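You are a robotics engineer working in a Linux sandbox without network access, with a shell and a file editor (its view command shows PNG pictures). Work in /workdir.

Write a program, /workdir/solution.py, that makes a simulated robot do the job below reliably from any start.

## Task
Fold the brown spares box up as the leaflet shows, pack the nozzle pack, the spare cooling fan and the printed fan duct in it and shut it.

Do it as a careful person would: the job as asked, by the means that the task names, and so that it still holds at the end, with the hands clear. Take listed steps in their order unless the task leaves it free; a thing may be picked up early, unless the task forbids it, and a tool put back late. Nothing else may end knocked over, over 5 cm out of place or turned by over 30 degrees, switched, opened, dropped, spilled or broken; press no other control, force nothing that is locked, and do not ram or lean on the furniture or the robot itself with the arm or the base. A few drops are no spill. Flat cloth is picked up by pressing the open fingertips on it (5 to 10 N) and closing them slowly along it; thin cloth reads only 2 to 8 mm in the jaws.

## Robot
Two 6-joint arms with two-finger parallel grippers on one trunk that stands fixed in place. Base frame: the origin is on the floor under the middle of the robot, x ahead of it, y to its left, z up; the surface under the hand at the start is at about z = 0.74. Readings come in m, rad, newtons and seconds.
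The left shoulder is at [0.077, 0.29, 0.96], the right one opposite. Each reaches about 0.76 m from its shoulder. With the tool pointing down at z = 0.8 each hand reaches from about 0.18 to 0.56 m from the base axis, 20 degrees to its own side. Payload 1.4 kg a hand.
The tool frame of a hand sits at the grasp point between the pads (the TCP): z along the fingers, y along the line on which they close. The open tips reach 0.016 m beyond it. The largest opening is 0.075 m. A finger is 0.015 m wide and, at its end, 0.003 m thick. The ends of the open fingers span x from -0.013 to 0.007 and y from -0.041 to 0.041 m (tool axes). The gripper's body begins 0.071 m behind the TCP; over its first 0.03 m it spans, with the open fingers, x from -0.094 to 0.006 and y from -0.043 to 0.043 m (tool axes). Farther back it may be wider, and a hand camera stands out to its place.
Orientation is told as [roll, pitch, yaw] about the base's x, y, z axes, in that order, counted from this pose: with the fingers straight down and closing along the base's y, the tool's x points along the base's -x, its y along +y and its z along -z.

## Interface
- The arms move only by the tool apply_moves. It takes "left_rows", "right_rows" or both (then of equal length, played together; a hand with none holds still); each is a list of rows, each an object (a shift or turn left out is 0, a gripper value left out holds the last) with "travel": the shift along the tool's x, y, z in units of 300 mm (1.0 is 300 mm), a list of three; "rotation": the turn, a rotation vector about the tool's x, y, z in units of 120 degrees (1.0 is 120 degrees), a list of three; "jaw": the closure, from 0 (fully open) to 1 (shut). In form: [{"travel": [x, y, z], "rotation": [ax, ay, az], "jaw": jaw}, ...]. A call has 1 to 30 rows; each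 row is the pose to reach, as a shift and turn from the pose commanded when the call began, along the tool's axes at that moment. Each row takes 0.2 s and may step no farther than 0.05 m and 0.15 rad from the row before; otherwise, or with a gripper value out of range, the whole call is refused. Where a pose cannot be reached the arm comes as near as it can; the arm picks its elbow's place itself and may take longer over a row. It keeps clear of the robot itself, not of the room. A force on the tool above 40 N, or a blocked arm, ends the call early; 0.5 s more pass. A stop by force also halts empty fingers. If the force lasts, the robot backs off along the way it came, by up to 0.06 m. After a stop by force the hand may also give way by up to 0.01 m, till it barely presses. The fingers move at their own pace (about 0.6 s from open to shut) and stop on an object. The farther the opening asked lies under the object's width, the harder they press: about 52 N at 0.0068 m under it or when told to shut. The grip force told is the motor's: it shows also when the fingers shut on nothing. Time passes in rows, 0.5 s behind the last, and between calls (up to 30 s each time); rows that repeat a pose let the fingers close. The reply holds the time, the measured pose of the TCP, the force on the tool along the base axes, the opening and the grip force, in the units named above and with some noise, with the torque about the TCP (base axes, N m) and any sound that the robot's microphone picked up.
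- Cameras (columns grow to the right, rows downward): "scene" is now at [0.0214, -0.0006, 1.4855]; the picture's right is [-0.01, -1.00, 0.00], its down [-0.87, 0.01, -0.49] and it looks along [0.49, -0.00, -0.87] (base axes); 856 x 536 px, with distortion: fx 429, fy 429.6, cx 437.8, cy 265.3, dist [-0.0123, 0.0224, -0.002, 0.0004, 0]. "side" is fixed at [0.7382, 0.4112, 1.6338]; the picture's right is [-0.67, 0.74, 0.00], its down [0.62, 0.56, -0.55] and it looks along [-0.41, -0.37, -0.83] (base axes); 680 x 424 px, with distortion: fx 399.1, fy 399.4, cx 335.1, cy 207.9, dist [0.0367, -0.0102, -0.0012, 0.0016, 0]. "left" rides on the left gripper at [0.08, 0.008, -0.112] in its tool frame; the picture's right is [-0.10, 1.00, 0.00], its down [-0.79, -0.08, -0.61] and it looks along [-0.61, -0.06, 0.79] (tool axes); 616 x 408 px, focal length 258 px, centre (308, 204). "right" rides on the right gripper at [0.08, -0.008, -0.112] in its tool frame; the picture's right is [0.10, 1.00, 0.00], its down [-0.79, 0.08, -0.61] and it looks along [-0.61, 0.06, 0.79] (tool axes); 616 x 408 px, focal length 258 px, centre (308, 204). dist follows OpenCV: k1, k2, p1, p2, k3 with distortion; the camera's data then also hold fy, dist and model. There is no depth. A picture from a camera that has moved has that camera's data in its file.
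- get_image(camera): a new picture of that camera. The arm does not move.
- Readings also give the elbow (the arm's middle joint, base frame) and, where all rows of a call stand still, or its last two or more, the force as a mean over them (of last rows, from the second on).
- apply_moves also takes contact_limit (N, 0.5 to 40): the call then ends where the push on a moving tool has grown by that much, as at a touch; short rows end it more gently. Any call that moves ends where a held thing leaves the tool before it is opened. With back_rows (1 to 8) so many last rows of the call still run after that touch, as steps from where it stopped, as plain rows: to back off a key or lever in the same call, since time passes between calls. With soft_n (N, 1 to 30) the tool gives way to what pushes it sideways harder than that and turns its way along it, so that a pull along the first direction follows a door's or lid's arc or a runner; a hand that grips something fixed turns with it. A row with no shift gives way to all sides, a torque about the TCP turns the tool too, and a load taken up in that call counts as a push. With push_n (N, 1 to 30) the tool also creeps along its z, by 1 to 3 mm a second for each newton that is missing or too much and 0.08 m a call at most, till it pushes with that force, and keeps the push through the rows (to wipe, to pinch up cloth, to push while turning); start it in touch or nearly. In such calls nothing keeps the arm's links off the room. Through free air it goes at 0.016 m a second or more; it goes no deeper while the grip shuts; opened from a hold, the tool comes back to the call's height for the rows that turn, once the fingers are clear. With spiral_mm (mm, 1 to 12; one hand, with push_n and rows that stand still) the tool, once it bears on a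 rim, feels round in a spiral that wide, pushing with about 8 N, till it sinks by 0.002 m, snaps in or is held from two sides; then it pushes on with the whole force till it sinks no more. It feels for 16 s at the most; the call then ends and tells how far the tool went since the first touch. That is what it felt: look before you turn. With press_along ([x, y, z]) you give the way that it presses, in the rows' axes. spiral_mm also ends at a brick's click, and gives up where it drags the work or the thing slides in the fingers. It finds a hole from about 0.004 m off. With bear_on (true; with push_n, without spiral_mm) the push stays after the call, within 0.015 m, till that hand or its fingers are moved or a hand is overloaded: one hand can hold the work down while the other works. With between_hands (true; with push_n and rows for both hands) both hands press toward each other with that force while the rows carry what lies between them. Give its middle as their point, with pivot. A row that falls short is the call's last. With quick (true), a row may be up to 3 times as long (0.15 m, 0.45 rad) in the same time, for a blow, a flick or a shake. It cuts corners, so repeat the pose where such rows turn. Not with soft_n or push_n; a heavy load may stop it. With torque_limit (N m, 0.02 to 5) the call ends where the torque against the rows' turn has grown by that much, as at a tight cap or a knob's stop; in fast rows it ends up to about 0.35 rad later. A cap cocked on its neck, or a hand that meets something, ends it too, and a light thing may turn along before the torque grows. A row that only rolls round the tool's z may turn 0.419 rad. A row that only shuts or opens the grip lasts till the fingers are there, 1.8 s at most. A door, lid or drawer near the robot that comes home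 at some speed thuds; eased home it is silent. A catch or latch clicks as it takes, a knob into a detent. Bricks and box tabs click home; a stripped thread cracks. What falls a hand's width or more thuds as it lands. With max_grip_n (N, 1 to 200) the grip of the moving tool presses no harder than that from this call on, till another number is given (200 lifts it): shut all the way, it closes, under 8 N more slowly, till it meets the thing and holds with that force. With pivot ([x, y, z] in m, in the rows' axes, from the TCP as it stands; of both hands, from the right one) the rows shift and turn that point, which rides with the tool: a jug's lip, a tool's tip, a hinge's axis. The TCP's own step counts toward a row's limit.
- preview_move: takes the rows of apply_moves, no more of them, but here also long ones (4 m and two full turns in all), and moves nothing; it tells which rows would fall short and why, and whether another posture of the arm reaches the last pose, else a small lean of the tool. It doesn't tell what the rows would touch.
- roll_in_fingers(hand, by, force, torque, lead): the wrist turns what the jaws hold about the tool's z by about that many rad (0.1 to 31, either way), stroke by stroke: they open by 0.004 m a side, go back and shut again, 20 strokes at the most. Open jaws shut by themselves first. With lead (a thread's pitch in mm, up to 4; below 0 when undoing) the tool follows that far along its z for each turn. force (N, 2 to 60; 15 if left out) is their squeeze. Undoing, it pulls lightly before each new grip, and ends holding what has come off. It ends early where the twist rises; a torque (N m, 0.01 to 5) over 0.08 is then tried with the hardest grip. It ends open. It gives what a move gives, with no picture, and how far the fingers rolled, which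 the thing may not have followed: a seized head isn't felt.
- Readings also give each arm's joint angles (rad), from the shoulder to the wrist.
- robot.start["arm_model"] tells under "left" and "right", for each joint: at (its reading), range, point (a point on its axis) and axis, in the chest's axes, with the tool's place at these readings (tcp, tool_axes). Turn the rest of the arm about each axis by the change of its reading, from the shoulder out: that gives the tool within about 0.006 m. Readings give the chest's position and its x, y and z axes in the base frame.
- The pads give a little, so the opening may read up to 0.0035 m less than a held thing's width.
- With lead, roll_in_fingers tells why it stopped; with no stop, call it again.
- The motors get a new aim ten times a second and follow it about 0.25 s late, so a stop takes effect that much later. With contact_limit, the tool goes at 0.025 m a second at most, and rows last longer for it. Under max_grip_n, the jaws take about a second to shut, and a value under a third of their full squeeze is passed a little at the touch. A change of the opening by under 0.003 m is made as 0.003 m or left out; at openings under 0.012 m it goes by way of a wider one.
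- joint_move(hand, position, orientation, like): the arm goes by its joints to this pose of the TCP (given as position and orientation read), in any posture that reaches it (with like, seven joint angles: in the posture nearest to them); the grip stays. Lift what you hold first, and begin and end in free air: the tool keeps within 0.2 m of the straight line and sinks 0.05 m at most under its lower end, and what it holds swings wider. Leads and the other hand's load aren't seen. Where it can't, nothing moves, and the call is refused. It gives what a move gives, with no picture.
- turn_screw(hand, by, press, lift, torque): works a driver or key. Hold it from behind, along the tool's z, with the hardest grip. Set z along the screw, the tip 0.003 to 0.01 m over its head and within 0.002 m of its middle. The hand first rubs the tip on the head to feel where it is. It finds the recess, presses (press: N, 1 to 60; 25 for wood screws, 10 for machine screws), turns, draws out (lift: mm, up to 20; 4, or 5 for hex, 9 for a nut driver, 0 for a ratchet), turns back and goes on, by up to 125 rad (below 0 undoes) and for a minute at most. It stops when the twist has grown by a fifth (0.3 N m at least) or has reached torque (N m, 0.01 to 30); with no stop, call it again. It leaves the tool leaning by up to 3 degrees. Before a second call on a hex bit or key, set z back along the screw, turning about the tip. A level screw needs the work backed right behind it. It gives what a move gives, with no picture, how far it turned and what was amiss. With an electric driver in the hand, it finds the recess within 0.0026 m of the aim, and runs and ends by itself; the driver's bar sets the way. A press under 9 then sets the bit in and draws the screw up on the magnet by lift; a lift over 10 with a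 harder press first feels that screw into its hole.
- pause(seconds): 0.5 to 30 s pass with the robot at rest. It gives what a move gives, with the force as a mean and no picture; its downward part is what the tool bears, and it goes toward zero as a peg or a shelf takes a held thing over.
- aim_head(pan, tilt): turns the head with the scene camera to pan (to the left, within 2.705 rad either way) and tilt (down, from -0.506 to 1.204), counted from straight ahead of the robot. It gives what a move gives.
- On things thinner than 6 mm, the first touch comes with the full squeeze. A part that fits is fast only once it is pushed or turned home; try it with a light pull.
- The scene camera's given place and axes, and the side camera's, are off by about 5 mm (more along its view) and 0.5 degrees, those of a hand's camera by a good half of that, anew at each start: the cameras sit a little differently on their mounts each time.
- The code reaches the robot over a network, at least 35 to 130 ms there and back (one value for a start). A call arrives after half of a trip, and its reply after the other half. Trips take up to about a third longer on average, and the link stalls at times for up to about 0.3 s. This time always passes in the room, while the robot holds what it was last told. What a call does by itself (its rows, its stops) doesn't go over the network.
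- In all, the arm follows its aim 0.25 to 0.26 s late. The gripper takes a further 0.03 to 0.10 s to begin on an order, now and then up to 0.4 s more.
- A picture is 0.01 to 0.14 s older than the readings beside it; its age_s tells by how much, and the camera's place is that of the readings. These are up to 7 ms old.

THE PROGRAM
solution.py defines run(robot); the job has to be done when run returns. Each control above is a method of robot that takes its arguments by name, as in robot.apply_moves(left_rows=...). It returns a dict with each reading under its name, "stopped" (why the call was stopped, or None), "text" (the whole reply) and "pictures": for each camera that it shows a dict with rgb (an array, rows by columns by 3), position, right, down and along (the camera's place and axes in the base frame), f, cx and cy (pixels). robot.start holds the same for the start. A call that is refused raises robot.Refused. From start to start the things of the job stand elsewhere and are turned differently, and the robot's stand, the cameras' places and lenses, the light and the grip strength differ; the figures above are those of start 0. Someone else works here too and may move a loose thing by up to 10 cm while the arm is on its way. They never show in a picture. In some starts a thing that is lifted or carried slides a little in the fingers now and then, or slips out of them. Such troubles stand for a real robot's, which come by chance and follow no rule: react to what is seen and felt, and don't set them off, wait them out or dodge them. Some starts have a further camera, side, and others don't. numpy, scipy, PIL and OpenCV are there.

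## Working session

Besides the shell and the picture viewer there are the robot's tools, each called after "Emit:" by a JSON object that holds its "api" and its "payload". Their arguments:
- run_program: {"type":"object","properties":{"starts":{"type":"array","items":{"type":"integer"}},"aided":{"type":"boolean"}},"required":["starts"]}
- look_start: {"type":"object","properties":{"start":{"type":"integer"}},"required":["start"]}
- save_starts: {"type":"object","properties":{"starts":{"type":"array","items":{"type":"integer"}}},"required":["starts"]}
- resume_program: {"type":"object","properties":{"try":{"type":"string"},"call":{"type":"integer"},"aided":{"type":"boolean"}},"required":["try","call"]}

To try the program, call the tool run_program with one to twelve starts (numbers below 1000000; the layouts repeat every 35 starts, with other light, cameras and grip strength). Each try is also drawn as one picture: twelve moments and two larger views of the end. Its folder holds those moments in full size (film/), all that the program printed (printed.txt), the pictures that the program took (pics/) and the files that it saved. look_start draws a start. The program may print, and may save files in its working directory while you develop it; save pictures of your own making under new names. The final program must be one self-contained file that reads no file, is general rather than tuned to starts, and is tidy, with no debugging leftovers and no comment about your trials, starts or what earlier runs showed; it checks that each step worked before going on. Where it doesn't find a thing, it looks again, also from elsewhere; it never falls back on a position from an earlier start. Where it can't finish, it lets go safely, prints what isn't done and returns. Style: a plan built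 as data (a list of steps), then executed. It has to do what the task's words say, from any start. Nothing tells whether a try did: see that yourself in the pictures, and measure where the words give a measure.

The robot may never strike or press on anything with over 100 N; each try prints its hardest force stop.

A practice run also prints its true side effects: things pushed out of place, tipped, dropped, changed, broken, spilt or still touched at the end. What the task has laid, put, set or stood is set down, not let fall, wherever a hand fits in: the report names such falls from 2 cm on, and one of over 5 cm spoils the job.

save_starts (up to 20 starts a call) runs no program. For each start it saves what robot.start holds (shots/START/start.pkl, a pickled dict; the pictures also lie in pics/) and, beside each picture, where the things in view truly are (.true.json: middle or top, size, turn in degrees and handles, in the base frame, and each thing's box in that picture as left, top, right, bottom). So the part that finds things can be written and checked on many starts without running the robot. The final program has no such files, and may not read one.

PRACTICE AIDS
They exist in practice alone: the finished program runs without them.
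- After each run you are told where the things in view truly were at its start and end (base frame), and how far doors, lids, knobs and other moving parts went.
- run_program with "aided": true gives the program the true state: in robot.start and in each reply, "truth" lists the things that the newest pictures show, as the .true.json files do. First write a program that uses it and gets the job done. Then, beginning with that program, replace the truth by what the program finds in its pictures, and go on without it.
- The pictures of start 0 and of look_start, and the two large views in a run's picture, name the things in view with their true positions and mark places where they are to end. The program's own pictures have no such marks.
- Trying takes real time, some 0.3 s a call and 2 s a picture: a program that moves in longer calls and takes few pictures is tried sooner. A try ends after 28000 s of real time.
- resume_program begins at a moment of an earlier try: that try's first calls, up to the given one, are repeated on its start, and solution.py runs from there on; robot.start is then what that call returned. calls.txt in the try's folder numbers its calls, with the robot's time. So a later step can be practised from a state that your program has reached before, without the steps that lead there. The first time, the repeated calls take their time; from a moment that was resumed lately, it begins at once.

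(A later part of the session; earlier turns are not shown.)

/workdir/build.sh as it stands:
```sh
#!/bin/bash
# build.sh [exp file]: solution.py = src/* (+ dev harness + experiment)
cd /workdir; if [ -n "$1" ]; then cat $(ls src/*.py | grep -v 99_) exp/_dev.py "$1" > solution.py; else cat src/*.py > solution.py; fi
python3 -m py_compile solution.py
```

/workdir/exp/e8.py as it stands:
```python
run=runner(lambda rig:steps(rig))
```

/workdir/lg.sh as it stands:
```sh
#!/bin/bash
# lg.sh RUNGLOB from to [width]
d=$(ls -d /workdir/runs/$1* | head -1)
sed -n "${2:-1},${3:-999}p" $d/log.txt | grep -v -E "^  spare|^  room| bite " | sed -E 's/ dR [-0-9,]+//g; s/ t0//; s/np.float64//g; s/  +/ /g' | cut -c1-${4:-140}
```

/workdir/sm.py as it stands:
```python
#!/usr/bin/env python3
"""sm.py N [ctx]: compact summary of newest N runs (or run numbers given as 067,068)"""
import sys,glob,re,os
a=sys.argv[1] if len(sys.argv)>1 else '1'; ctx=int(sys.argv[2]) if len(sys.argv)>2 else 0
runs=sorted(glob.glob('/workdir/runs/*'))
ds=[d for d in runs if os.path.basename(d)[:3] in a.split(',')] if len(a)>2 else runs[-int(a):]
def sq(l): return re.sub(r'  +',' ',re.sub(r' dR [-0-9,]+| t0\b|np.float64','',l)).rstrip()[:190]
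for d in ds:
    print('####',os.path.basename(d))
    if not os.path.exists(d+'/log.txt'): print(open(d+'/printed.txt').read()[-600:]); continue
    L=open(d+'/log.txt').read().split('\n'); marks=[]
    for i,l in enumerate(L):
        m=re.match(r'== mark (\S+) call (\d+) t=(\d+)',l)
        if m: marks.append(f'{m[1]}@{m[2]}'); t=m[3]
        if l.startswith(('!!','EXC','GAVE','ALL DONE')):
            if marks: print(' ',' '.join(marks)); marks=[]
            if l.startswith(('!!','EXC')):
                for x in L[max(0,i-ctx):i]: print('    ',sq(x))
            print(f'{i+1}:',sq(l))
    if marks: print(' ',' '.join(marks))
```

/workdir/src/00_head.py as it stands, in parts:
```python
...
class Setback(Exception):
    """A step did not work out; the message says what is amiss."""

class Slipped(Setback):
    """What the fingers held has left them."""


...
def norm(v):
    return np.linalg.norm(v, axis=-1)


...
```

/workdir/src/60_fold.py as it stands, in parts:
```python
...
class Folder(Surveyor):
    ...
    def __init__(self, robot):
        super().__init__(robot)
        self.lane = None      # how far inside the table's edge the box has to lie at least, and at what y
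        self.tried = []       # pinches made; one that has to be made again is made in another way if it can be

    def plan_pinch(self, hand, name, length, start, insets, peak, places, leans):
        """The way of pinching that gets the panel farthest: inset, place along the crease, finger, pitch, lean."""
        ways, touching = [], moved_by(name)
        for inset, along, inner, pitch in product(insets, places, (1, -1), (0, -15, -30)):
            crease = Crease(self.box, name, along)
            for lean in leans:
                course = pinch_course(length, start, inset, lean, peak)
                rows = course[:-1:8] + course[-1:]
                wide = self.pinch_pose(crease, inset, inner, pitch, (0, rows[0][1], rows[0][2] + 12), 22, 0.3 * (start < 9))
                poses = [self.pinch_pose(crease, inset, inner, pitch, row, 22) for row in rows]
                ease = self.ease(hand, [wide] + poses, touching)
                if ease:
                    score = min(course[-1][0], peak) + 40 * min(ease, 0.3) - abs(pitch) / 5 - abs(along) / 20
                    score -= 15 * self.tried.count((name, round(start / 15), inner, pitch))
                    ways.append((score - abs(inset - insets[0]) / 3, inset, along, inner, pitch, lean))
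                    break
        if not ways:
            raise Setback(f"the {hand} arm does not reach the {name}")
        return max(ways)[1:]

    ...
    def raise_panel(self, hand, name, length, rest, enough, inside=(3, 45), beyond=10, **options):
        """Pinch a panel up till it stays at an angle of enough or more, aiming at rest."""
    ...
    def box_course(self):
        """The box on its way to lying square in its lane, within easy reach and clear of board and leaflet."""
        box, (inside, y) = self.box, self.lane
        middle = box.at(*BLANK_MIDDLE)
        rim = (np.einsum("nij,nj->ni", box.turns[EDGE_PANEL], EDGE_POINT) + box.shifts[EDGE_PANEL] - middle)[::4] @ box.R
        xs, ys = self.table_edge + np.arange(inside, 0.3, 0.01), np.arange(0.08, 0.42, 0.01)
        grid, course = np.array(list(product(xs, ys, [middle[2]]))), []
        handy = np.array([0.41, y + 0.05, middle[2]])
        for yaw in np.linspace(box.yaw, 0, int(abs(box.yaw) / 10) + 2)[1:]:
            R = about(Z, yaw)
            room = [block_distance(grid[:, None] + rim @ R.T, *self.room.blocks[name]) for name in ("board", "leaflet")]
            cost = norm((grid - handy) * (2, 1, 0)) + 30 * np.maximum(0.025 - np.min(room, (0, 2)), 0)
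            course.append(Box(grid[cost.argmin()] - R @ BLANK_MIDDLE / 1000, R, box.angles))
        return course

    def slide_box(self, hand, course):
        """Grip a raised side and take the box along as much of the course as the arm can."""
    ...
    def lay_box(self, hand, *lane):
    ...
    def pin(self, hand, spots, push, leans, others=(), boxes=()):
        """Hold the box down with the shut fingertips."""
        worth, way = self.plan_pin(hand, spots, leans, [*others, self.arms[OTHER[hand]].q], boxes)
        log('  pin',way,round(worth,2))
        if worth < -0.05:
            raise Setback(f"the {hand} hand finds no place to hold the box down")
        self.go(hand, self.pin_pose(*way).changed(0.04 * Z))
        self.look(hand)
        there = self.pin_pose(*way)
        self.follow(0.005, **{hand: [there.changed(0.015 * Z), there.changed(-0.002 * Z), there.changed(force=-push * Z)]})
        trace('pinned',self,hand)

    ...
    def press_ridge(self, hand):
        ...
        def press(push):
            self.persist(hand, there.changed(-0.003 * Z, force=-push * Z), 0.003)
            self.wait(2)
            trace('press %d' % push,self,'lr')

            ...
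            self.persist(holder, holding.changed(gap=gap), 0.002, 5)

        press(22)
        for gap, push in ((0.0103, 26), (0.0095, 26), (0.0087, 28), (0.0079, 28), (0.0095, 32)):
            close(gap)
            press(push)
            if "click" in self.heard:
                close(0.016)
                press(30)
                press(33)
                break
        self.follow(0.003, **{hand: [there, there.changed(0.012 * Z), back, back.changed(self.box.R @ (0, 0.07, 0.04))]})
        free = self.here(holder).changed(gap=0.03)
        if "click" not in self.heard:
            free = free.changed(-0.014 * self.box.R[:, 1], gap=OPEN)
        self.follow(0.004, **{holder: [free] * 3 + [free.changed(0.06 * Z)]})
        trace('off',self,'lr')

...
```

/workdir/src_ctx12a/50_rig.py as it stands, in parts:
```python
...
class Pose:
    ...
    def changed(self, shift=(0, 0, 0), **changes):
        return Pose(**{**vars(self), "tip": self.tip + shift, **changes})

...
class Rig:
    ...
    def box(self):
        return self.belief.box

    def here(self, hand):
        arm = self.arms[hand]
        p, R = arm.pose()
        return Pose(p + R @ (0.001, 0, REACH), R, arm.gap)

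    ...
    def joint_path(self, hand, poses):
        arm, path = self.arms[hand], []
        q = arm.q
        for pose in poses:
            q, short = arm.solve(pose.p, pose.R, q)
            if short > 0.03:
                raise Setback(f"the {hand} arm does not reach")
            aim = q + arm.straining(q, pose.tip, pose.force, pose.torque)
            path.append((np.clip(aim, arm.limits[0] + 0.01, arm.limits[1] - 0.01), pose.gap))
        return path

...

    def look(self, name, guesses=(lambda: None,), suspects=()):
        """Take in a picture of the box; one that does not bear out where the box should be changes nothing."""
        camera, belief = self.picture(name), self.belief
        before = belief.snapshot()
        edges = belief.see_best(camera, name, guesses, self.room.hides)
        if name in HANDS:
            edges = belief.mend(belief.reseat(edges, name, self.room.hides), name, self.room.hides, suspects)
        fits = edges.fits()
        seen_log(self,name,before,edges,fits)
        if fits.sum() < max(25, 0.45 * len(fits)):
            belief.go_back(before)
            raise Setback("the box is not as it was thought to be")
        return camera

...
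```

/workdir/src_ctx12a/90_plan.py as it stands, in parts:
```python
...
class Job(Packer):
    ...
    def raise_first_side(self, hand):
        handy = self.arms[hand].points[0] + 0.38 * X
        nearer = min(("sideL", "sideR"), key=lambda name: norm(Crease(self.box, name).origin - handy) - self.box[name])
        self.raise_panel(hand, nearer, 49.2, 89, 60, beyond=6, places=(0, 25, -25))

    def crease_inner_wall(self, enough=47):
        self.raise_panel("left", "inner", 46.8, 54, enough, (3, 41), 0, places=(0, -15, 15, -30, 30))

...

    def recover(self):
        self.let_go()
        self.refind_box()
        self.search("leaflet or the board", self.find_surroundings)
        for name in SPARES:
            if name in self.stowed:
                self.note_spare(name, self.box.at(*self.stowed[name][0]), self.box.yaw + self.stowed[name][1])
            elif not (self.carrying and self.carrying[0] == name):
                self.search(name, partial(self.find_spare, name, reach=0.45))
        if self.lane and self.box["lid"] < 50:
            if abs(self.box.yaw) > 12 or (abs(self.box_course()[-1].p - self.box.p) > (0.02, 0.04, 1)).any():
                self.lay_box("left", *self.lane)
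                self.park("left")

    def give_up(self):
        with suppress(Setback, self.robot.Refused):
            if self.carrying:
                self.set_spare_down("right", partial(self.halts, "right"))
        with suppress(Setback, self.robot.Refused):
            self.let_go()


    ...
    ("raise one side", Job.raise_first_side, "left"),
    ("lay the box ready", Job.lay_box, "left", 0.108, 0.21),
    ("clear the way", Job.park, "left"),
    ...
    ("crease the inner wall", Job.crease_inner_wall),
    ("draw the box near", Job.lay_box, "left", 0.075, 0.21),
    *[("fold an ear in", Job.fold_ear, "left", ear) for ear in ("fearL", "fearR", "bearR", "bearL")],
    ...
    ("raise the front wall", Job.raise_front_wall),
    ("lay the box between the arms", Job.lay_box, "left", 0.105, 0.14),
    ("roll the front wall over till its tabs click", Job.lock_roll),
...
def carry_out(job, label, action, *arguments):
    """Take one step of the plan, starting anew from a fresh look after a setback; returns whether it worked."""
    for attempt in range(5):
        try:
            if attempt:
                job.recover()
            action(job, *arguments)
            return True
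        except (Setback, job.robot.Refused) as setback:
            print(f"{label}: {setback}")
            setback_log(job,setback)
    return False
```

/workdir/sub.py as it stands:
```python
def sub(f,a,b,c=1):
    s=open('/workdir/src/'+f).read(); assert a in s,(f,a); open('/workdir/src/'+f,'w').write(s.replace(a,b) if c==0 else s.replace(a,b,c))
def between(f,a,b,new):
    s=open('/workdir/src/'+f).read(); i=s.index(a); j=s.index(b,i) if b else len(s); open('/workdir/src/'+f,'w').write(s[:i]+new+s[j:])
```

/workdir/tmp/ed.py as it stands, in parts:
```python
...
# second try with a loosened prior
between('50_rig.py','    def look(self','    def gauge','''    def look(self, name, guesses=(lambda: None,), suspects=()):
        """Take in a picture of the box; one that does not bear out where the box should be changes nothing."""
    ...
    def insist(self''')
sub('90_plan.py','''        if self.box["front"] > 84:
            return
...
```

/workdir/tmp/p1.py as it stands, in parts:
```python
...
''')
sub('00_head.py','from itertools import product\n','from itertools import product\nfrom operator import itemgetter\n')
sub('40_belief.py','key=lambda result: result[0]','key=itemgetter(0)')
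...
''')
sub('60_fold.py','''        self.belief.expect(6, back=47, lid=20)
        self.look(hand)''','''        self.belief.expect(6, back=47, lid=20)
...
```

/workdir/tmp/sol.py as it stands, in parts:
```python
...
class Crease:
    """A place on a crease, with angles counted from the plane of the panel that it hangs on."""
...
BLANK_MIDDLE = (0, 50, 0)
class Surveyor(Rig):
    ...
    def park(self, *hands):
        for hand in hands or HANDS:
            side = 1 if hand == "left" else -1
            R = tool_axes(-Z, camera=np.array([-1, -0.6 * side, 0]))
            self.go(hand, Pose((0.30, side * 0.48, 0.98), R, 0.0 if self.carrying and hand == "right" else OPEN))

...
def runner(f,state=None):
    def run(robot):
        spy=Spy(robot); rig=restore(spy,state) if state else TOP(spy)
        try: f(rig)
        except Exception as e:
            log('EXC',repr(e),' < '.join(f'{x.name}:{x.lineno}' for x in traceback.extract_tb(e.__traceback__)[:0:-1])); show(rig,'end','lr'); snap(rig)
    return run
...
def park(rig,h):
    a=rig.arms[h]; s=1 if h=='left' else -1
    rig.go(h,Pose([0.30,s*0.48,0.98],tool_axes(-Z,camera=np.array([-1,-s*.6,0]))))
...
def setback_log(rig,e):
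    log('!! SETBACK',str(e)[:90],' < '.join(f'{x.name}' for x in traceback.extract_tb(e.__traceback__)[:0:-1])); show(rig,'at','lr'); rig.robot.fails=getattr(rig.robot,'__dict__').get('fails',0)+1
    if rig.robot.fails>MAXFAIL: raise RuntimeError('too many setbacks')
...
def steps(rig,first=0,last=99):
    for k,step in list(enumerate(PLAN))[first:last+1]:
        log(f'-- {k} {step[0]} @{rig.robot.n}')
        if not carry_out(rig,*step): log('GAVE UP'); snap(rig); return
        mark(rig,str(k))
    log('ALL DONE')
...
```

```bash
cd /workdir && python3 - <<'EOF'
from sub import *
sub('00_head.py','''class Slipped(Setback):''','''class OutOfReach(Setback):
    """An arm cannot get at the box where it lies."""


class Slipped(Setback):''')
sub('60_fold.py','raise Setback(f"the {hand} arm does not reach the {name}")','raise OutOfReach(f"the {hand} arm does not reach the {name}")',0)
sub('60_fold.py','raise Setback(f"the {hand} hand finds no place to hold','raise OutOfReach(f"the {hand} hand finds no place to hold')
sub('50_rig.py','raise Setback(f"the {hand} arm does not reach")','raise OutOfReach(f"the {hand} arm does not reach")',0)
sub('50_rig.py','def look(self, name, guesses=(lambda: None,), suspects=()):','def look(self, name, guesses=(lambda: None,), suspects=(), share=0.45):')
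sub('50_rig.py','max(25, 0.45 * len(fits))','max(25, share * len(fits))')
sub('60_fold.py','''.changed(0.04 * Z))
        self.look(hand)''','''.changed(0.04 * Z))
        self.look(hand, share=0.3)''')
sub('60_fold.py','''                press(30)
                press(33)
''','''                press(30)
                if (self.here(hand).tip - there.tip) @ self.box.R[:, 1] < 0.0035:
                    press(33)
''')
sub('60_fold.py',"self.lane = None      # how far inside the table's edge the box has to lie at least, and at what y","self.lane = None      # how far inside the table's edge the box has to lie at least, and its best x and y")
sub('60_fold.py','box, (inside, y) = self.box, self.lane','box, (inside, x, y) = self.box, self.lane')
sub('60_fold.py','handy = np.array([0.41, y + 0.05, middle[2]])','handy = np.array([x, y + BLANK_MIDDLE[1] / 1000, middle[2]])')
sub('90_plan.py','0.108, 0.21','0.108, 0.41, 0.21');sub('90_plan.py','0.075, 0.21','0.075, 0.41, 0.21');sub('90_plan.py','0.105, 0.14','0.105, 0.405, 0.14')
between('90_plan.py','        if self.lane and self.box["lid"] < 50:','    def give_up','''        if self.lane and self.box["lid"] < 50:
            astray = abs(self.box.yaw) > 12 or (abs(self.box_course()[-1].p - self.box.p) > (0.02, 0.04, 1)).any()
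            if nearer and not astray:
                self.lane = np.subtract(self.lane, (0.008, 0.012, 0))
                self.slide_box("left", self.box_course())
            if nearer or astray:
                self.lay_box("left", *self.lane)
                self.park("left")

''')
sub('90_plan.py','''    def recover(self):
''','''    def recover(self, nearer):
        """Let go, find everything anew and put the box back in its lane, or a little nearer than that."""
''')
between('90_plan.py','    for attempt in range(5):','def run(robot)','''    setbacks = []
    while len(setbacks) < 6:
        try:
            if setbacks:
                job.recover(nearer=isinstance(setbacks[-1], OutOfReach))
            action(job, *arguments)
            return True
        except (Setback, job.robot.Refused) as setback:
            print(f"{label}: {setback}")
            setbacks.append(setback)
            setback_log(job,setback)
    return False


''')
between('90_plan.py','        nearer = min(("sideL", "sideR")','    def crease_inner_wall','''        sides = sorted(("sideL", "sideR"), key=lambda name: norm(Crease(self.box, name).origin - handy) - self.box[name])
        for name in sides:
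            with suppress(OutOfReach):
                self.raise_panel(hand, name, 49.2, 89, 60, beyond=6, places=(0, 25, -25))
            if self.box[name] > 40:
                return
        raise Setback(f"the {hand} arm reaches neither side")

''')
EOF
cat > exp/r.py <<'EOF'
run=runner(lambda rig:(setattr(rig,'lane',(0.105,0.405,0.14)),steps(rig,21)),'079_start43:20')
EOF
./build.sh exp/r.py
```

```text
Traceback (most recent call last):
  File "<stdin>", line 39, in <module>
  File "/workdir/sub.py", line 4, in between
    s=open('/workdir/src/'+f).read(); i=s.index(a); j=s.index(b,i) if b else len(s); open('/workdir/src/'+f,'w').write(s[:i]+new+s[j:])
                                                      ~~~~~~~^^^^^
ValueError: substring not found
```

Emit:
{"api": "resume_program", "payload": {"try": "079_start43", "call": 328, "aided": true}}

```text
start 43: the program ran to its end; ended at 1005 s after 1 calls; force stops 0; side effects: none; picture: runs/080_start43/film.png
truly, at the start (base frame, m): brown spares box middle [0.391, 0.208, 0.741], turned 19.0 degrees; nozzle pack middle [0.55, -0.091, 0.758], turned -50.0 degrees; brown spares box inside top [0.39, 0.21, 0.743], turned 19.0 degrees; spare cooling fan middle [0.42, -0.2, 0.759], turned -50.0 degrees; printed fan duct middle [0.485, -0.146, 0.759], turned -50.0 degrees; brown spares box left side middle [0.286, 0.173, 0.741], turned to -0.0 degrees (shut 90.0, open 0.0); brown spares box left front ear middle [0.316, 0.083, 0.741], turned to -0.0 degrees (shut 90.0, open 0.0); brown spares box left back ear middle [0.256, 0.262, 0.741], turned to 0.0 degrees (shut 90.0, open 0.0); brown spares box front wall middle [0.421, 0.12, 0.741], turned to -0.0 degrees (shut 90.0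, open 0.0); brown spares box wall top middle [0.43, 0.093, 0.741], turned to -0.0 degrees (shut 90.0, open 0.0); spares order board middle [0.481, -0.149, 0.744], turned -50.0 degrees; brown spares box back wall middle [0.361, 0.297, 0.741], turned to -0.0 degrees (shut 90.0, open 0.0); brown spares box inner wall middle [0.438, 0.067, 0.741], turned to 0.0 degrees (shut 90.0, open 0.0); brown spares box left lid wing middle [0.237, 0.352, 0.741], turned to 0.0 degrees (shut 90.0, open 0.0); brown spares box right side middle [0.496, 0.244, 0.741], turned to -0.0 degrees (shut 90.0, open 0.0); brown spares box right front ear middle [0.526, 0.154, 0.741], turned to -0.0 degrees (shut 90.0, open 0.0)
truly, at the end (base frame, m): brown spares box middle [0.418, 0.14, 0.742], turned -6.0 degrees; nozzle pack middle [0.55, -0.091, 0.758], turned -50.0 degrees; brown spares box inside top [0.419, 0.142, 0.743], turned -6.0 degrees; spare cooling fan middle [0.42, -0.2, 0.759], turned -50.0 degrees; printed fan duct middle [0.514, -0.136, 0.759], turned -50.0 degrees; brown spares box left lid wing middle [0.359, 0.332, 0.76], turned to 100.7 degrees (shut 90.0, open 0.0); brown spares box lid middle [0.437, 0.321, 0.741], turned to 0.0 degrees (shut 90.0, open 0.0); brown spares box lid flap middle [0.445, 0.394, 0.759], turned to 62.8 degrees (shut 90.0, open 0.0); brown spares box left back ear middle [0.366, 0.211, 0.766], turned to 91.0 degrees (shut 90.0, open 0.0); brown spares box back wall middle [0.428, 0.233, 0.742], turned to -0.0 degrees (shut 90.0, open 0.0); brown spares box right back ear middle [0.484, 0.199, 0.766], turned to 91.1 degrees (shut 90.0, open 0.0); brown spares box right lid wing middle [0.538, 0.314, 0.742], turned to 1.3 degrees (shut 90.0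, open 0.0); brown spares box left side middle [0.332, 0.149, 0.766], turned to 89.5 degrees (shut 90.0, open 0.0); brown spares box right side middle [0.505, 0.131, 0.766], turned to 89.0 degrees (shut 90.0, open 0.0); brown spares box left front ear middle [0.354, 0.08, 0.766], turned to 89.6 degrees (shut 90.0, open 0.0); brown spares box wall top middle [0.411, 0.074, 0.791], turned to 86.2 degrees (shut 90.0, open 0.0)
truly, parts that move: brown spares box left side turns from 90 (shut) to 0 (open) degrees: -0 at the start, -0 to 143.6 on the way, 89.5 at the end; brown spares box left front ear turns from 90 (shut) to 0 (open) degrees: -0 at the start, -16.5 to 154.3 on the way, 89.6 at the end; brown spares box left back ear turns from 90 (shut) to 0 (open) degrees: 0 at the start, -16.7 to 153.9 on the way, 91 at the end; brown spares box front wall turns from 90 (shut) to 0 (open) degrees: -0 at the start, -0.2 to 91.4 on the way, 89.4 at the end; brown spares box wall top turns from 90 (shut) to 0 (open) degrees: -0 at the start, -0 to 92.3 on the way, 86.2 at the end; brown spares box back wall turns from 90 (shut) to 0 (open) degrees: -0 at the start, -1.9 to 0.8 on the way, -0 at the end; brown spares box inner wall turns from 90 (shut) to 0 (open) degrees: 0 at the start, 0 to 154.8 on the way, 92.9 at the end; brown spares box left lid wing turns from 90 (shut) to 0 (open) degrees: 0 at the start, 0 to 168.2 on the way, 100.7 at the end
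fold a wing in: the left arm does not reach the wingR
```

```bash
cd /workdir && ./sm.py 080; ./build.sh exp/e8.py
```

```text
#### 080_start43
2: !! SETBACK the left arm does not reach the wingR plan_pinch < pinch < raise_panel
4: EXC TypeError("Job.recover() missing 1 required positional argument: 'nearer'") carry_out:2322 < steps:2448 < <lambda>:2451
```

```bash
cd /workdir && python3 - <<'EOF' && ./build.sh exp/r.py && echo OK
from sub import *
between('90_plan.py','    for attempt in range(5):',None,'''    setbacks = []
    while len(setbacks) < 6:
        try:
            if setbacks:
                job.recover(nearer=isinstance(setbacks[-1], OutOfReach))
            action(job, *arguments)
            return True
        except (Setback, job.robot.Refused) as setback:
            print(f"{label}: {setback}")
            setbacks.append(setback)
            setback_log(job,setback)
    return False


''')
between('90_plan.py','        nearer = min(("sideL", "sideR")','    def crease_inner_wall','''        sides = sorted(("sideL", "sideR"), key=lambda name: norm(Crease(self.box, name).origin - handy) - self.box[name])
        for name in sides:
            with suppress(OutOfReach):
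                self.raise_panel(hand, name, 49.2, 89, 60, beyond=6, places=(0, 25, -25))
            if self.box[name] > 40:
                return
        raise Setback(f"the {hand} arm reaches neither side")

''')
EOF
```

```text
OK
```

Emit:
{"api": "resume_program", "payload": {"try": "079_start43", "call": 328, "aided": true}}

```text
start 43: the program ran to its end; ended at 1465 s after 170 calls; force stops 0; side effects: none; picture: runs/081_start43/film.png
truly, at the start (base frame, m): brown spares box middle [0.391, 0.208, 0.741], turned 19.0 degrees; nozzle pack middle [0.55, -0.091, 0.758], turned -50.0 degrees; brown spares box inside top [0.39, 0.21, 0.743], turned 19.0 degrees; spare cooling fan middle [0.42, -0.2, 0.759], turned -50.0 degrees; printed fan duct middle [0.485, -0.146, 0.759], turned -50.0 degrees; brown spares box left side middle [0.286, 0.173, 0.741], turned to -0.0 degrees (shut 90.0, open 0.0); brown spares box left front ear middle [0.316, 0.083, 0.741], turned to -0.0 degrees (shut 90.0, open 0.0); brown spares box left back ear middle [0.256, 0.262, 0.741], turned to 0.0 degrees (shut 90.0, open 0.0); brown spares box front wall middle [0.421, 0.12, 0.741], turned to -0.0 degrees (shut 90.0, open 0.0); brown spares box wall top middle [0.43, 0.093, 0.741], turned to -0.0 degrees (shut 90.0, open 0.0); spares order board middle [0.481, -0.149, 0.744], turned -50.0 degrees; brown spares box back wall middle [0.361, 0.297, 0.741], turned to -0.0 degrees (shut 90.0, open 0.0); brown spares box inner wall middle [0.438, 0.067, 0.741], turned to 0.0 degrees (shut 90.0, open 0.0); brown spares box left lid wing middle [0.237, 0.352, 0.741], turned to 0.0 degrees (shut 90.0, open 0.0); brown spares box right side middle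 [0.496, 0.244, 0.741], turned to -0.0 degrees (shut 90.0, open 0.0); brown spares box right front ear middle [0.526, 0.154, 0.741], turned to -0.0 degrees (shut 90.0, open 0.0)
truly, at the end (base frame, m): brown spares box middle [0.387, 0.142, 0.741], turned 2.0 degrees; nozzle pack middle [0.389, 0.115, 0.752], turned 1.0 degrees; brown spares box inside top [0.387, 0.144, 0.743], turned 2.0 degrees; spare cooling fan middle [0.415, 0.182, 0.753], turned 2.0 degrees; printed fan duct middle [0.353, 0.177, 0.753], turned 2.0 degrees; brown spares box left back ear middle [0.326, 0.206, 0.766], turned to 89.5 degrees (shut 90.0, open 0.0); brown spares box back wall middle [0.384, 0.212, 0.766], turned to 88.1 degrees (shut 90.0, open 0.0); brown spares box lid middle [0.387, 0.149, 0.787], turned to 94.8 degrees (shut 90.0, open 0.0); brown spares box left lid wing middle [0.308, 0.144, 0.769], turned to 99.9 degrees (shut 90.0, open 0.0); brown spares box left side middle [0.301, 0.139, 0.766], turned to 89.7 degrees (shut 90.0, open 0.0); brown spares box right lid wing middle [0.466, 0.15, 0.769], turned to 98.9 degrees (shut 90.0, open 0.0); box leaflet middle [0.66, 0.28, 0.873], turned -91.0 degrees; brown spares box right side middle [0.474, 0.146, 0.766], turned to 89.7 degrees (shut 90.0, open 0.0)
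truly, parts that move: brown spares box left side turns from 90 (shut) to 0 (open) degrees: -0 at the start, -0 to 89.7 on the way, 89.7 at the end; brown spares box left front ear turns from 90 (shut) to 0 (open) degrees: -0 at the start, -0 to 89.6 on the way, 89.6 at the end; brown spares box left back ear turns from 90 (shut) to 0 (open) degrees: 0 at the start, 0 to 91 on the way, 89.5 at the end; brown spares box front wall turns from 90 (shut) to 0 (open) degrees: -0 at the start, -0 to 90.1 on the way, 89.5 at the end; brown spares box wall top turns from 90 (shut) to 0 (open) degrees: -0 at the start, -0 to 86.2 on the way, 85.4 at the end; brown spares box back wall turns from 90 (shut) to 0 (open) degrees: -0 at the start, -0 to 90.6 on the way, 88.1 at the end; brown spares box inner wall turns from 90 (shut) to 0 (open) degrees: 0 at the start, 0 to 94.6 on the way, 94.6 at the end; brown spares box left lid wing turns from 90 (shut) to 0 (open) degrees: 0 at the start, 0 to 100.7 on the way, 99.9 at the end
fold a wing in: the left arm does not reach the wingR
shut the lid: stopped in row 3 (left hand): the held thing left the tool; the commanded pose is now the measured one
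```

```bash
cd /workdir && ./sm.py 081; ./build.sh exp/e8.py
```

```text
#### 081_start43
2: !! SETBACK the left arm does not reach the wingR plan_pinch < pinch < raise_panel
  21@374 22@389 23@409 24@410 25@422 26@434 27@446
120: !! SETBACK stopped in row 3 (left hand): the held thing left the tool; the commanded pose is now the play < follow < tuck_flap < shut_lid
  28@498
129: ALL DONE
```

```bash
cd /workdir && ./lg.sh 081_start43 112 129 175 | sed -E 's/ F [^|]*\|//g; s/ box [^ ]* y[^ ]*//'; grep -h -B1 "stopped" runs/07[249]*/log.txt | grep -v "^--" | sed -E 's/^ *(>> )?[0-9]+ //' | cut -c1-60 | sed -E 's/ [lr]:.*//; s/row [0-9]+//; s/look [0-9]+.*/look/' | paste - - | sort | uniq -c | sort -rn | head -20
```

```text
468 flap -0.5,1.4,-0.1 l:0,31,69 e 0,0,-0 r:1,-71,70 e 1,1,2 flap=80 lid=68
471 flap -0.5,2.0,-0.7 l:1,31,68 e 1,1,-0 r:-0,-62,64 e -0,-1,-0 flap=98
472 low -0.5,2.0,-0.7 l:1,33,67 e 1,2,-2 r:-1,-60,56 e -1,0,-1 back=87 lid=74
474 push 5 72 l:1,32,62 e 1,3,-2 r:-8,-60,54 e -8,0,-3 flap=95 lid=82 bearL=89 bearR=89
476 push 7 81 l:0,35,56 e 0,6,-9 r:-7,-56,56 e -7,4,-1 flap=90 lid=89
477 out l:-2,34,51 e -2,7,-7 r:-1,-91,65 e -1,1,-1 back=89 lid=94 inner=94 flap=85
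478 home 91 l:-2,33,50 e -2,7,-1 r:-1,-92,65 e -1,0,-1 
 >> 480 stopped in row 3 (left hand): the held thing left the tool; the commanded pose is now the measured one
!! SETBACK stopped in row 3 (left hand): the held thing left the tool; the commanded pose is now the play < follow < tuck_flap < shut_lid
480 at l:-2,55,33 e 0,0,0 r:-1,-92,65 e 0,0,0 
 box 0.94 387,142,740 2
 look 490 l 343/432 1,2,-1 [0/0] bearL=82/90
 look 491 l 339/425 0,0,0 [0/0] bearL=82/90
 look 496 r 301/490 -2,3,-2 [0/0] bearL=82/90 lid=88/95
 outside 0 91,88
== mark 28 call 498 t=1465
ALL DONE
     34 stopped in  (left hand): the held thing left the tool;	bite
      5 stopped in  (right hand): the held thing left the tool;	bite
      4 stopped in  (left hand): the held thing left the tool;	press 26
      4 stopped in  (left hand): the force on the tool passed i	bite
      2 stopped in  (left hand): the held thing left the tool;	press 22
      2 stopped in  (left hand): the force on the tool passed 	bite
      2 heard: click, click stopped in  (right hand): the held 	bite
      2 bite	stopped in  (left hand): the held thing left the tool;
      1 stopped in  (right hand): the held thing left the tool;	
      1 stopped in  (left hand): the force on the tool passed i	bent
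      1 stopped in  (left hand): the force on the tool passed 	press 26
      1 press 26	stopped in  (right hand): the held thing left the tool;
      1 press 22	stopped in  (right hand): the held thing left the tool;
      1 bite	stopped in  (left hand): the force on the tool passed 
```

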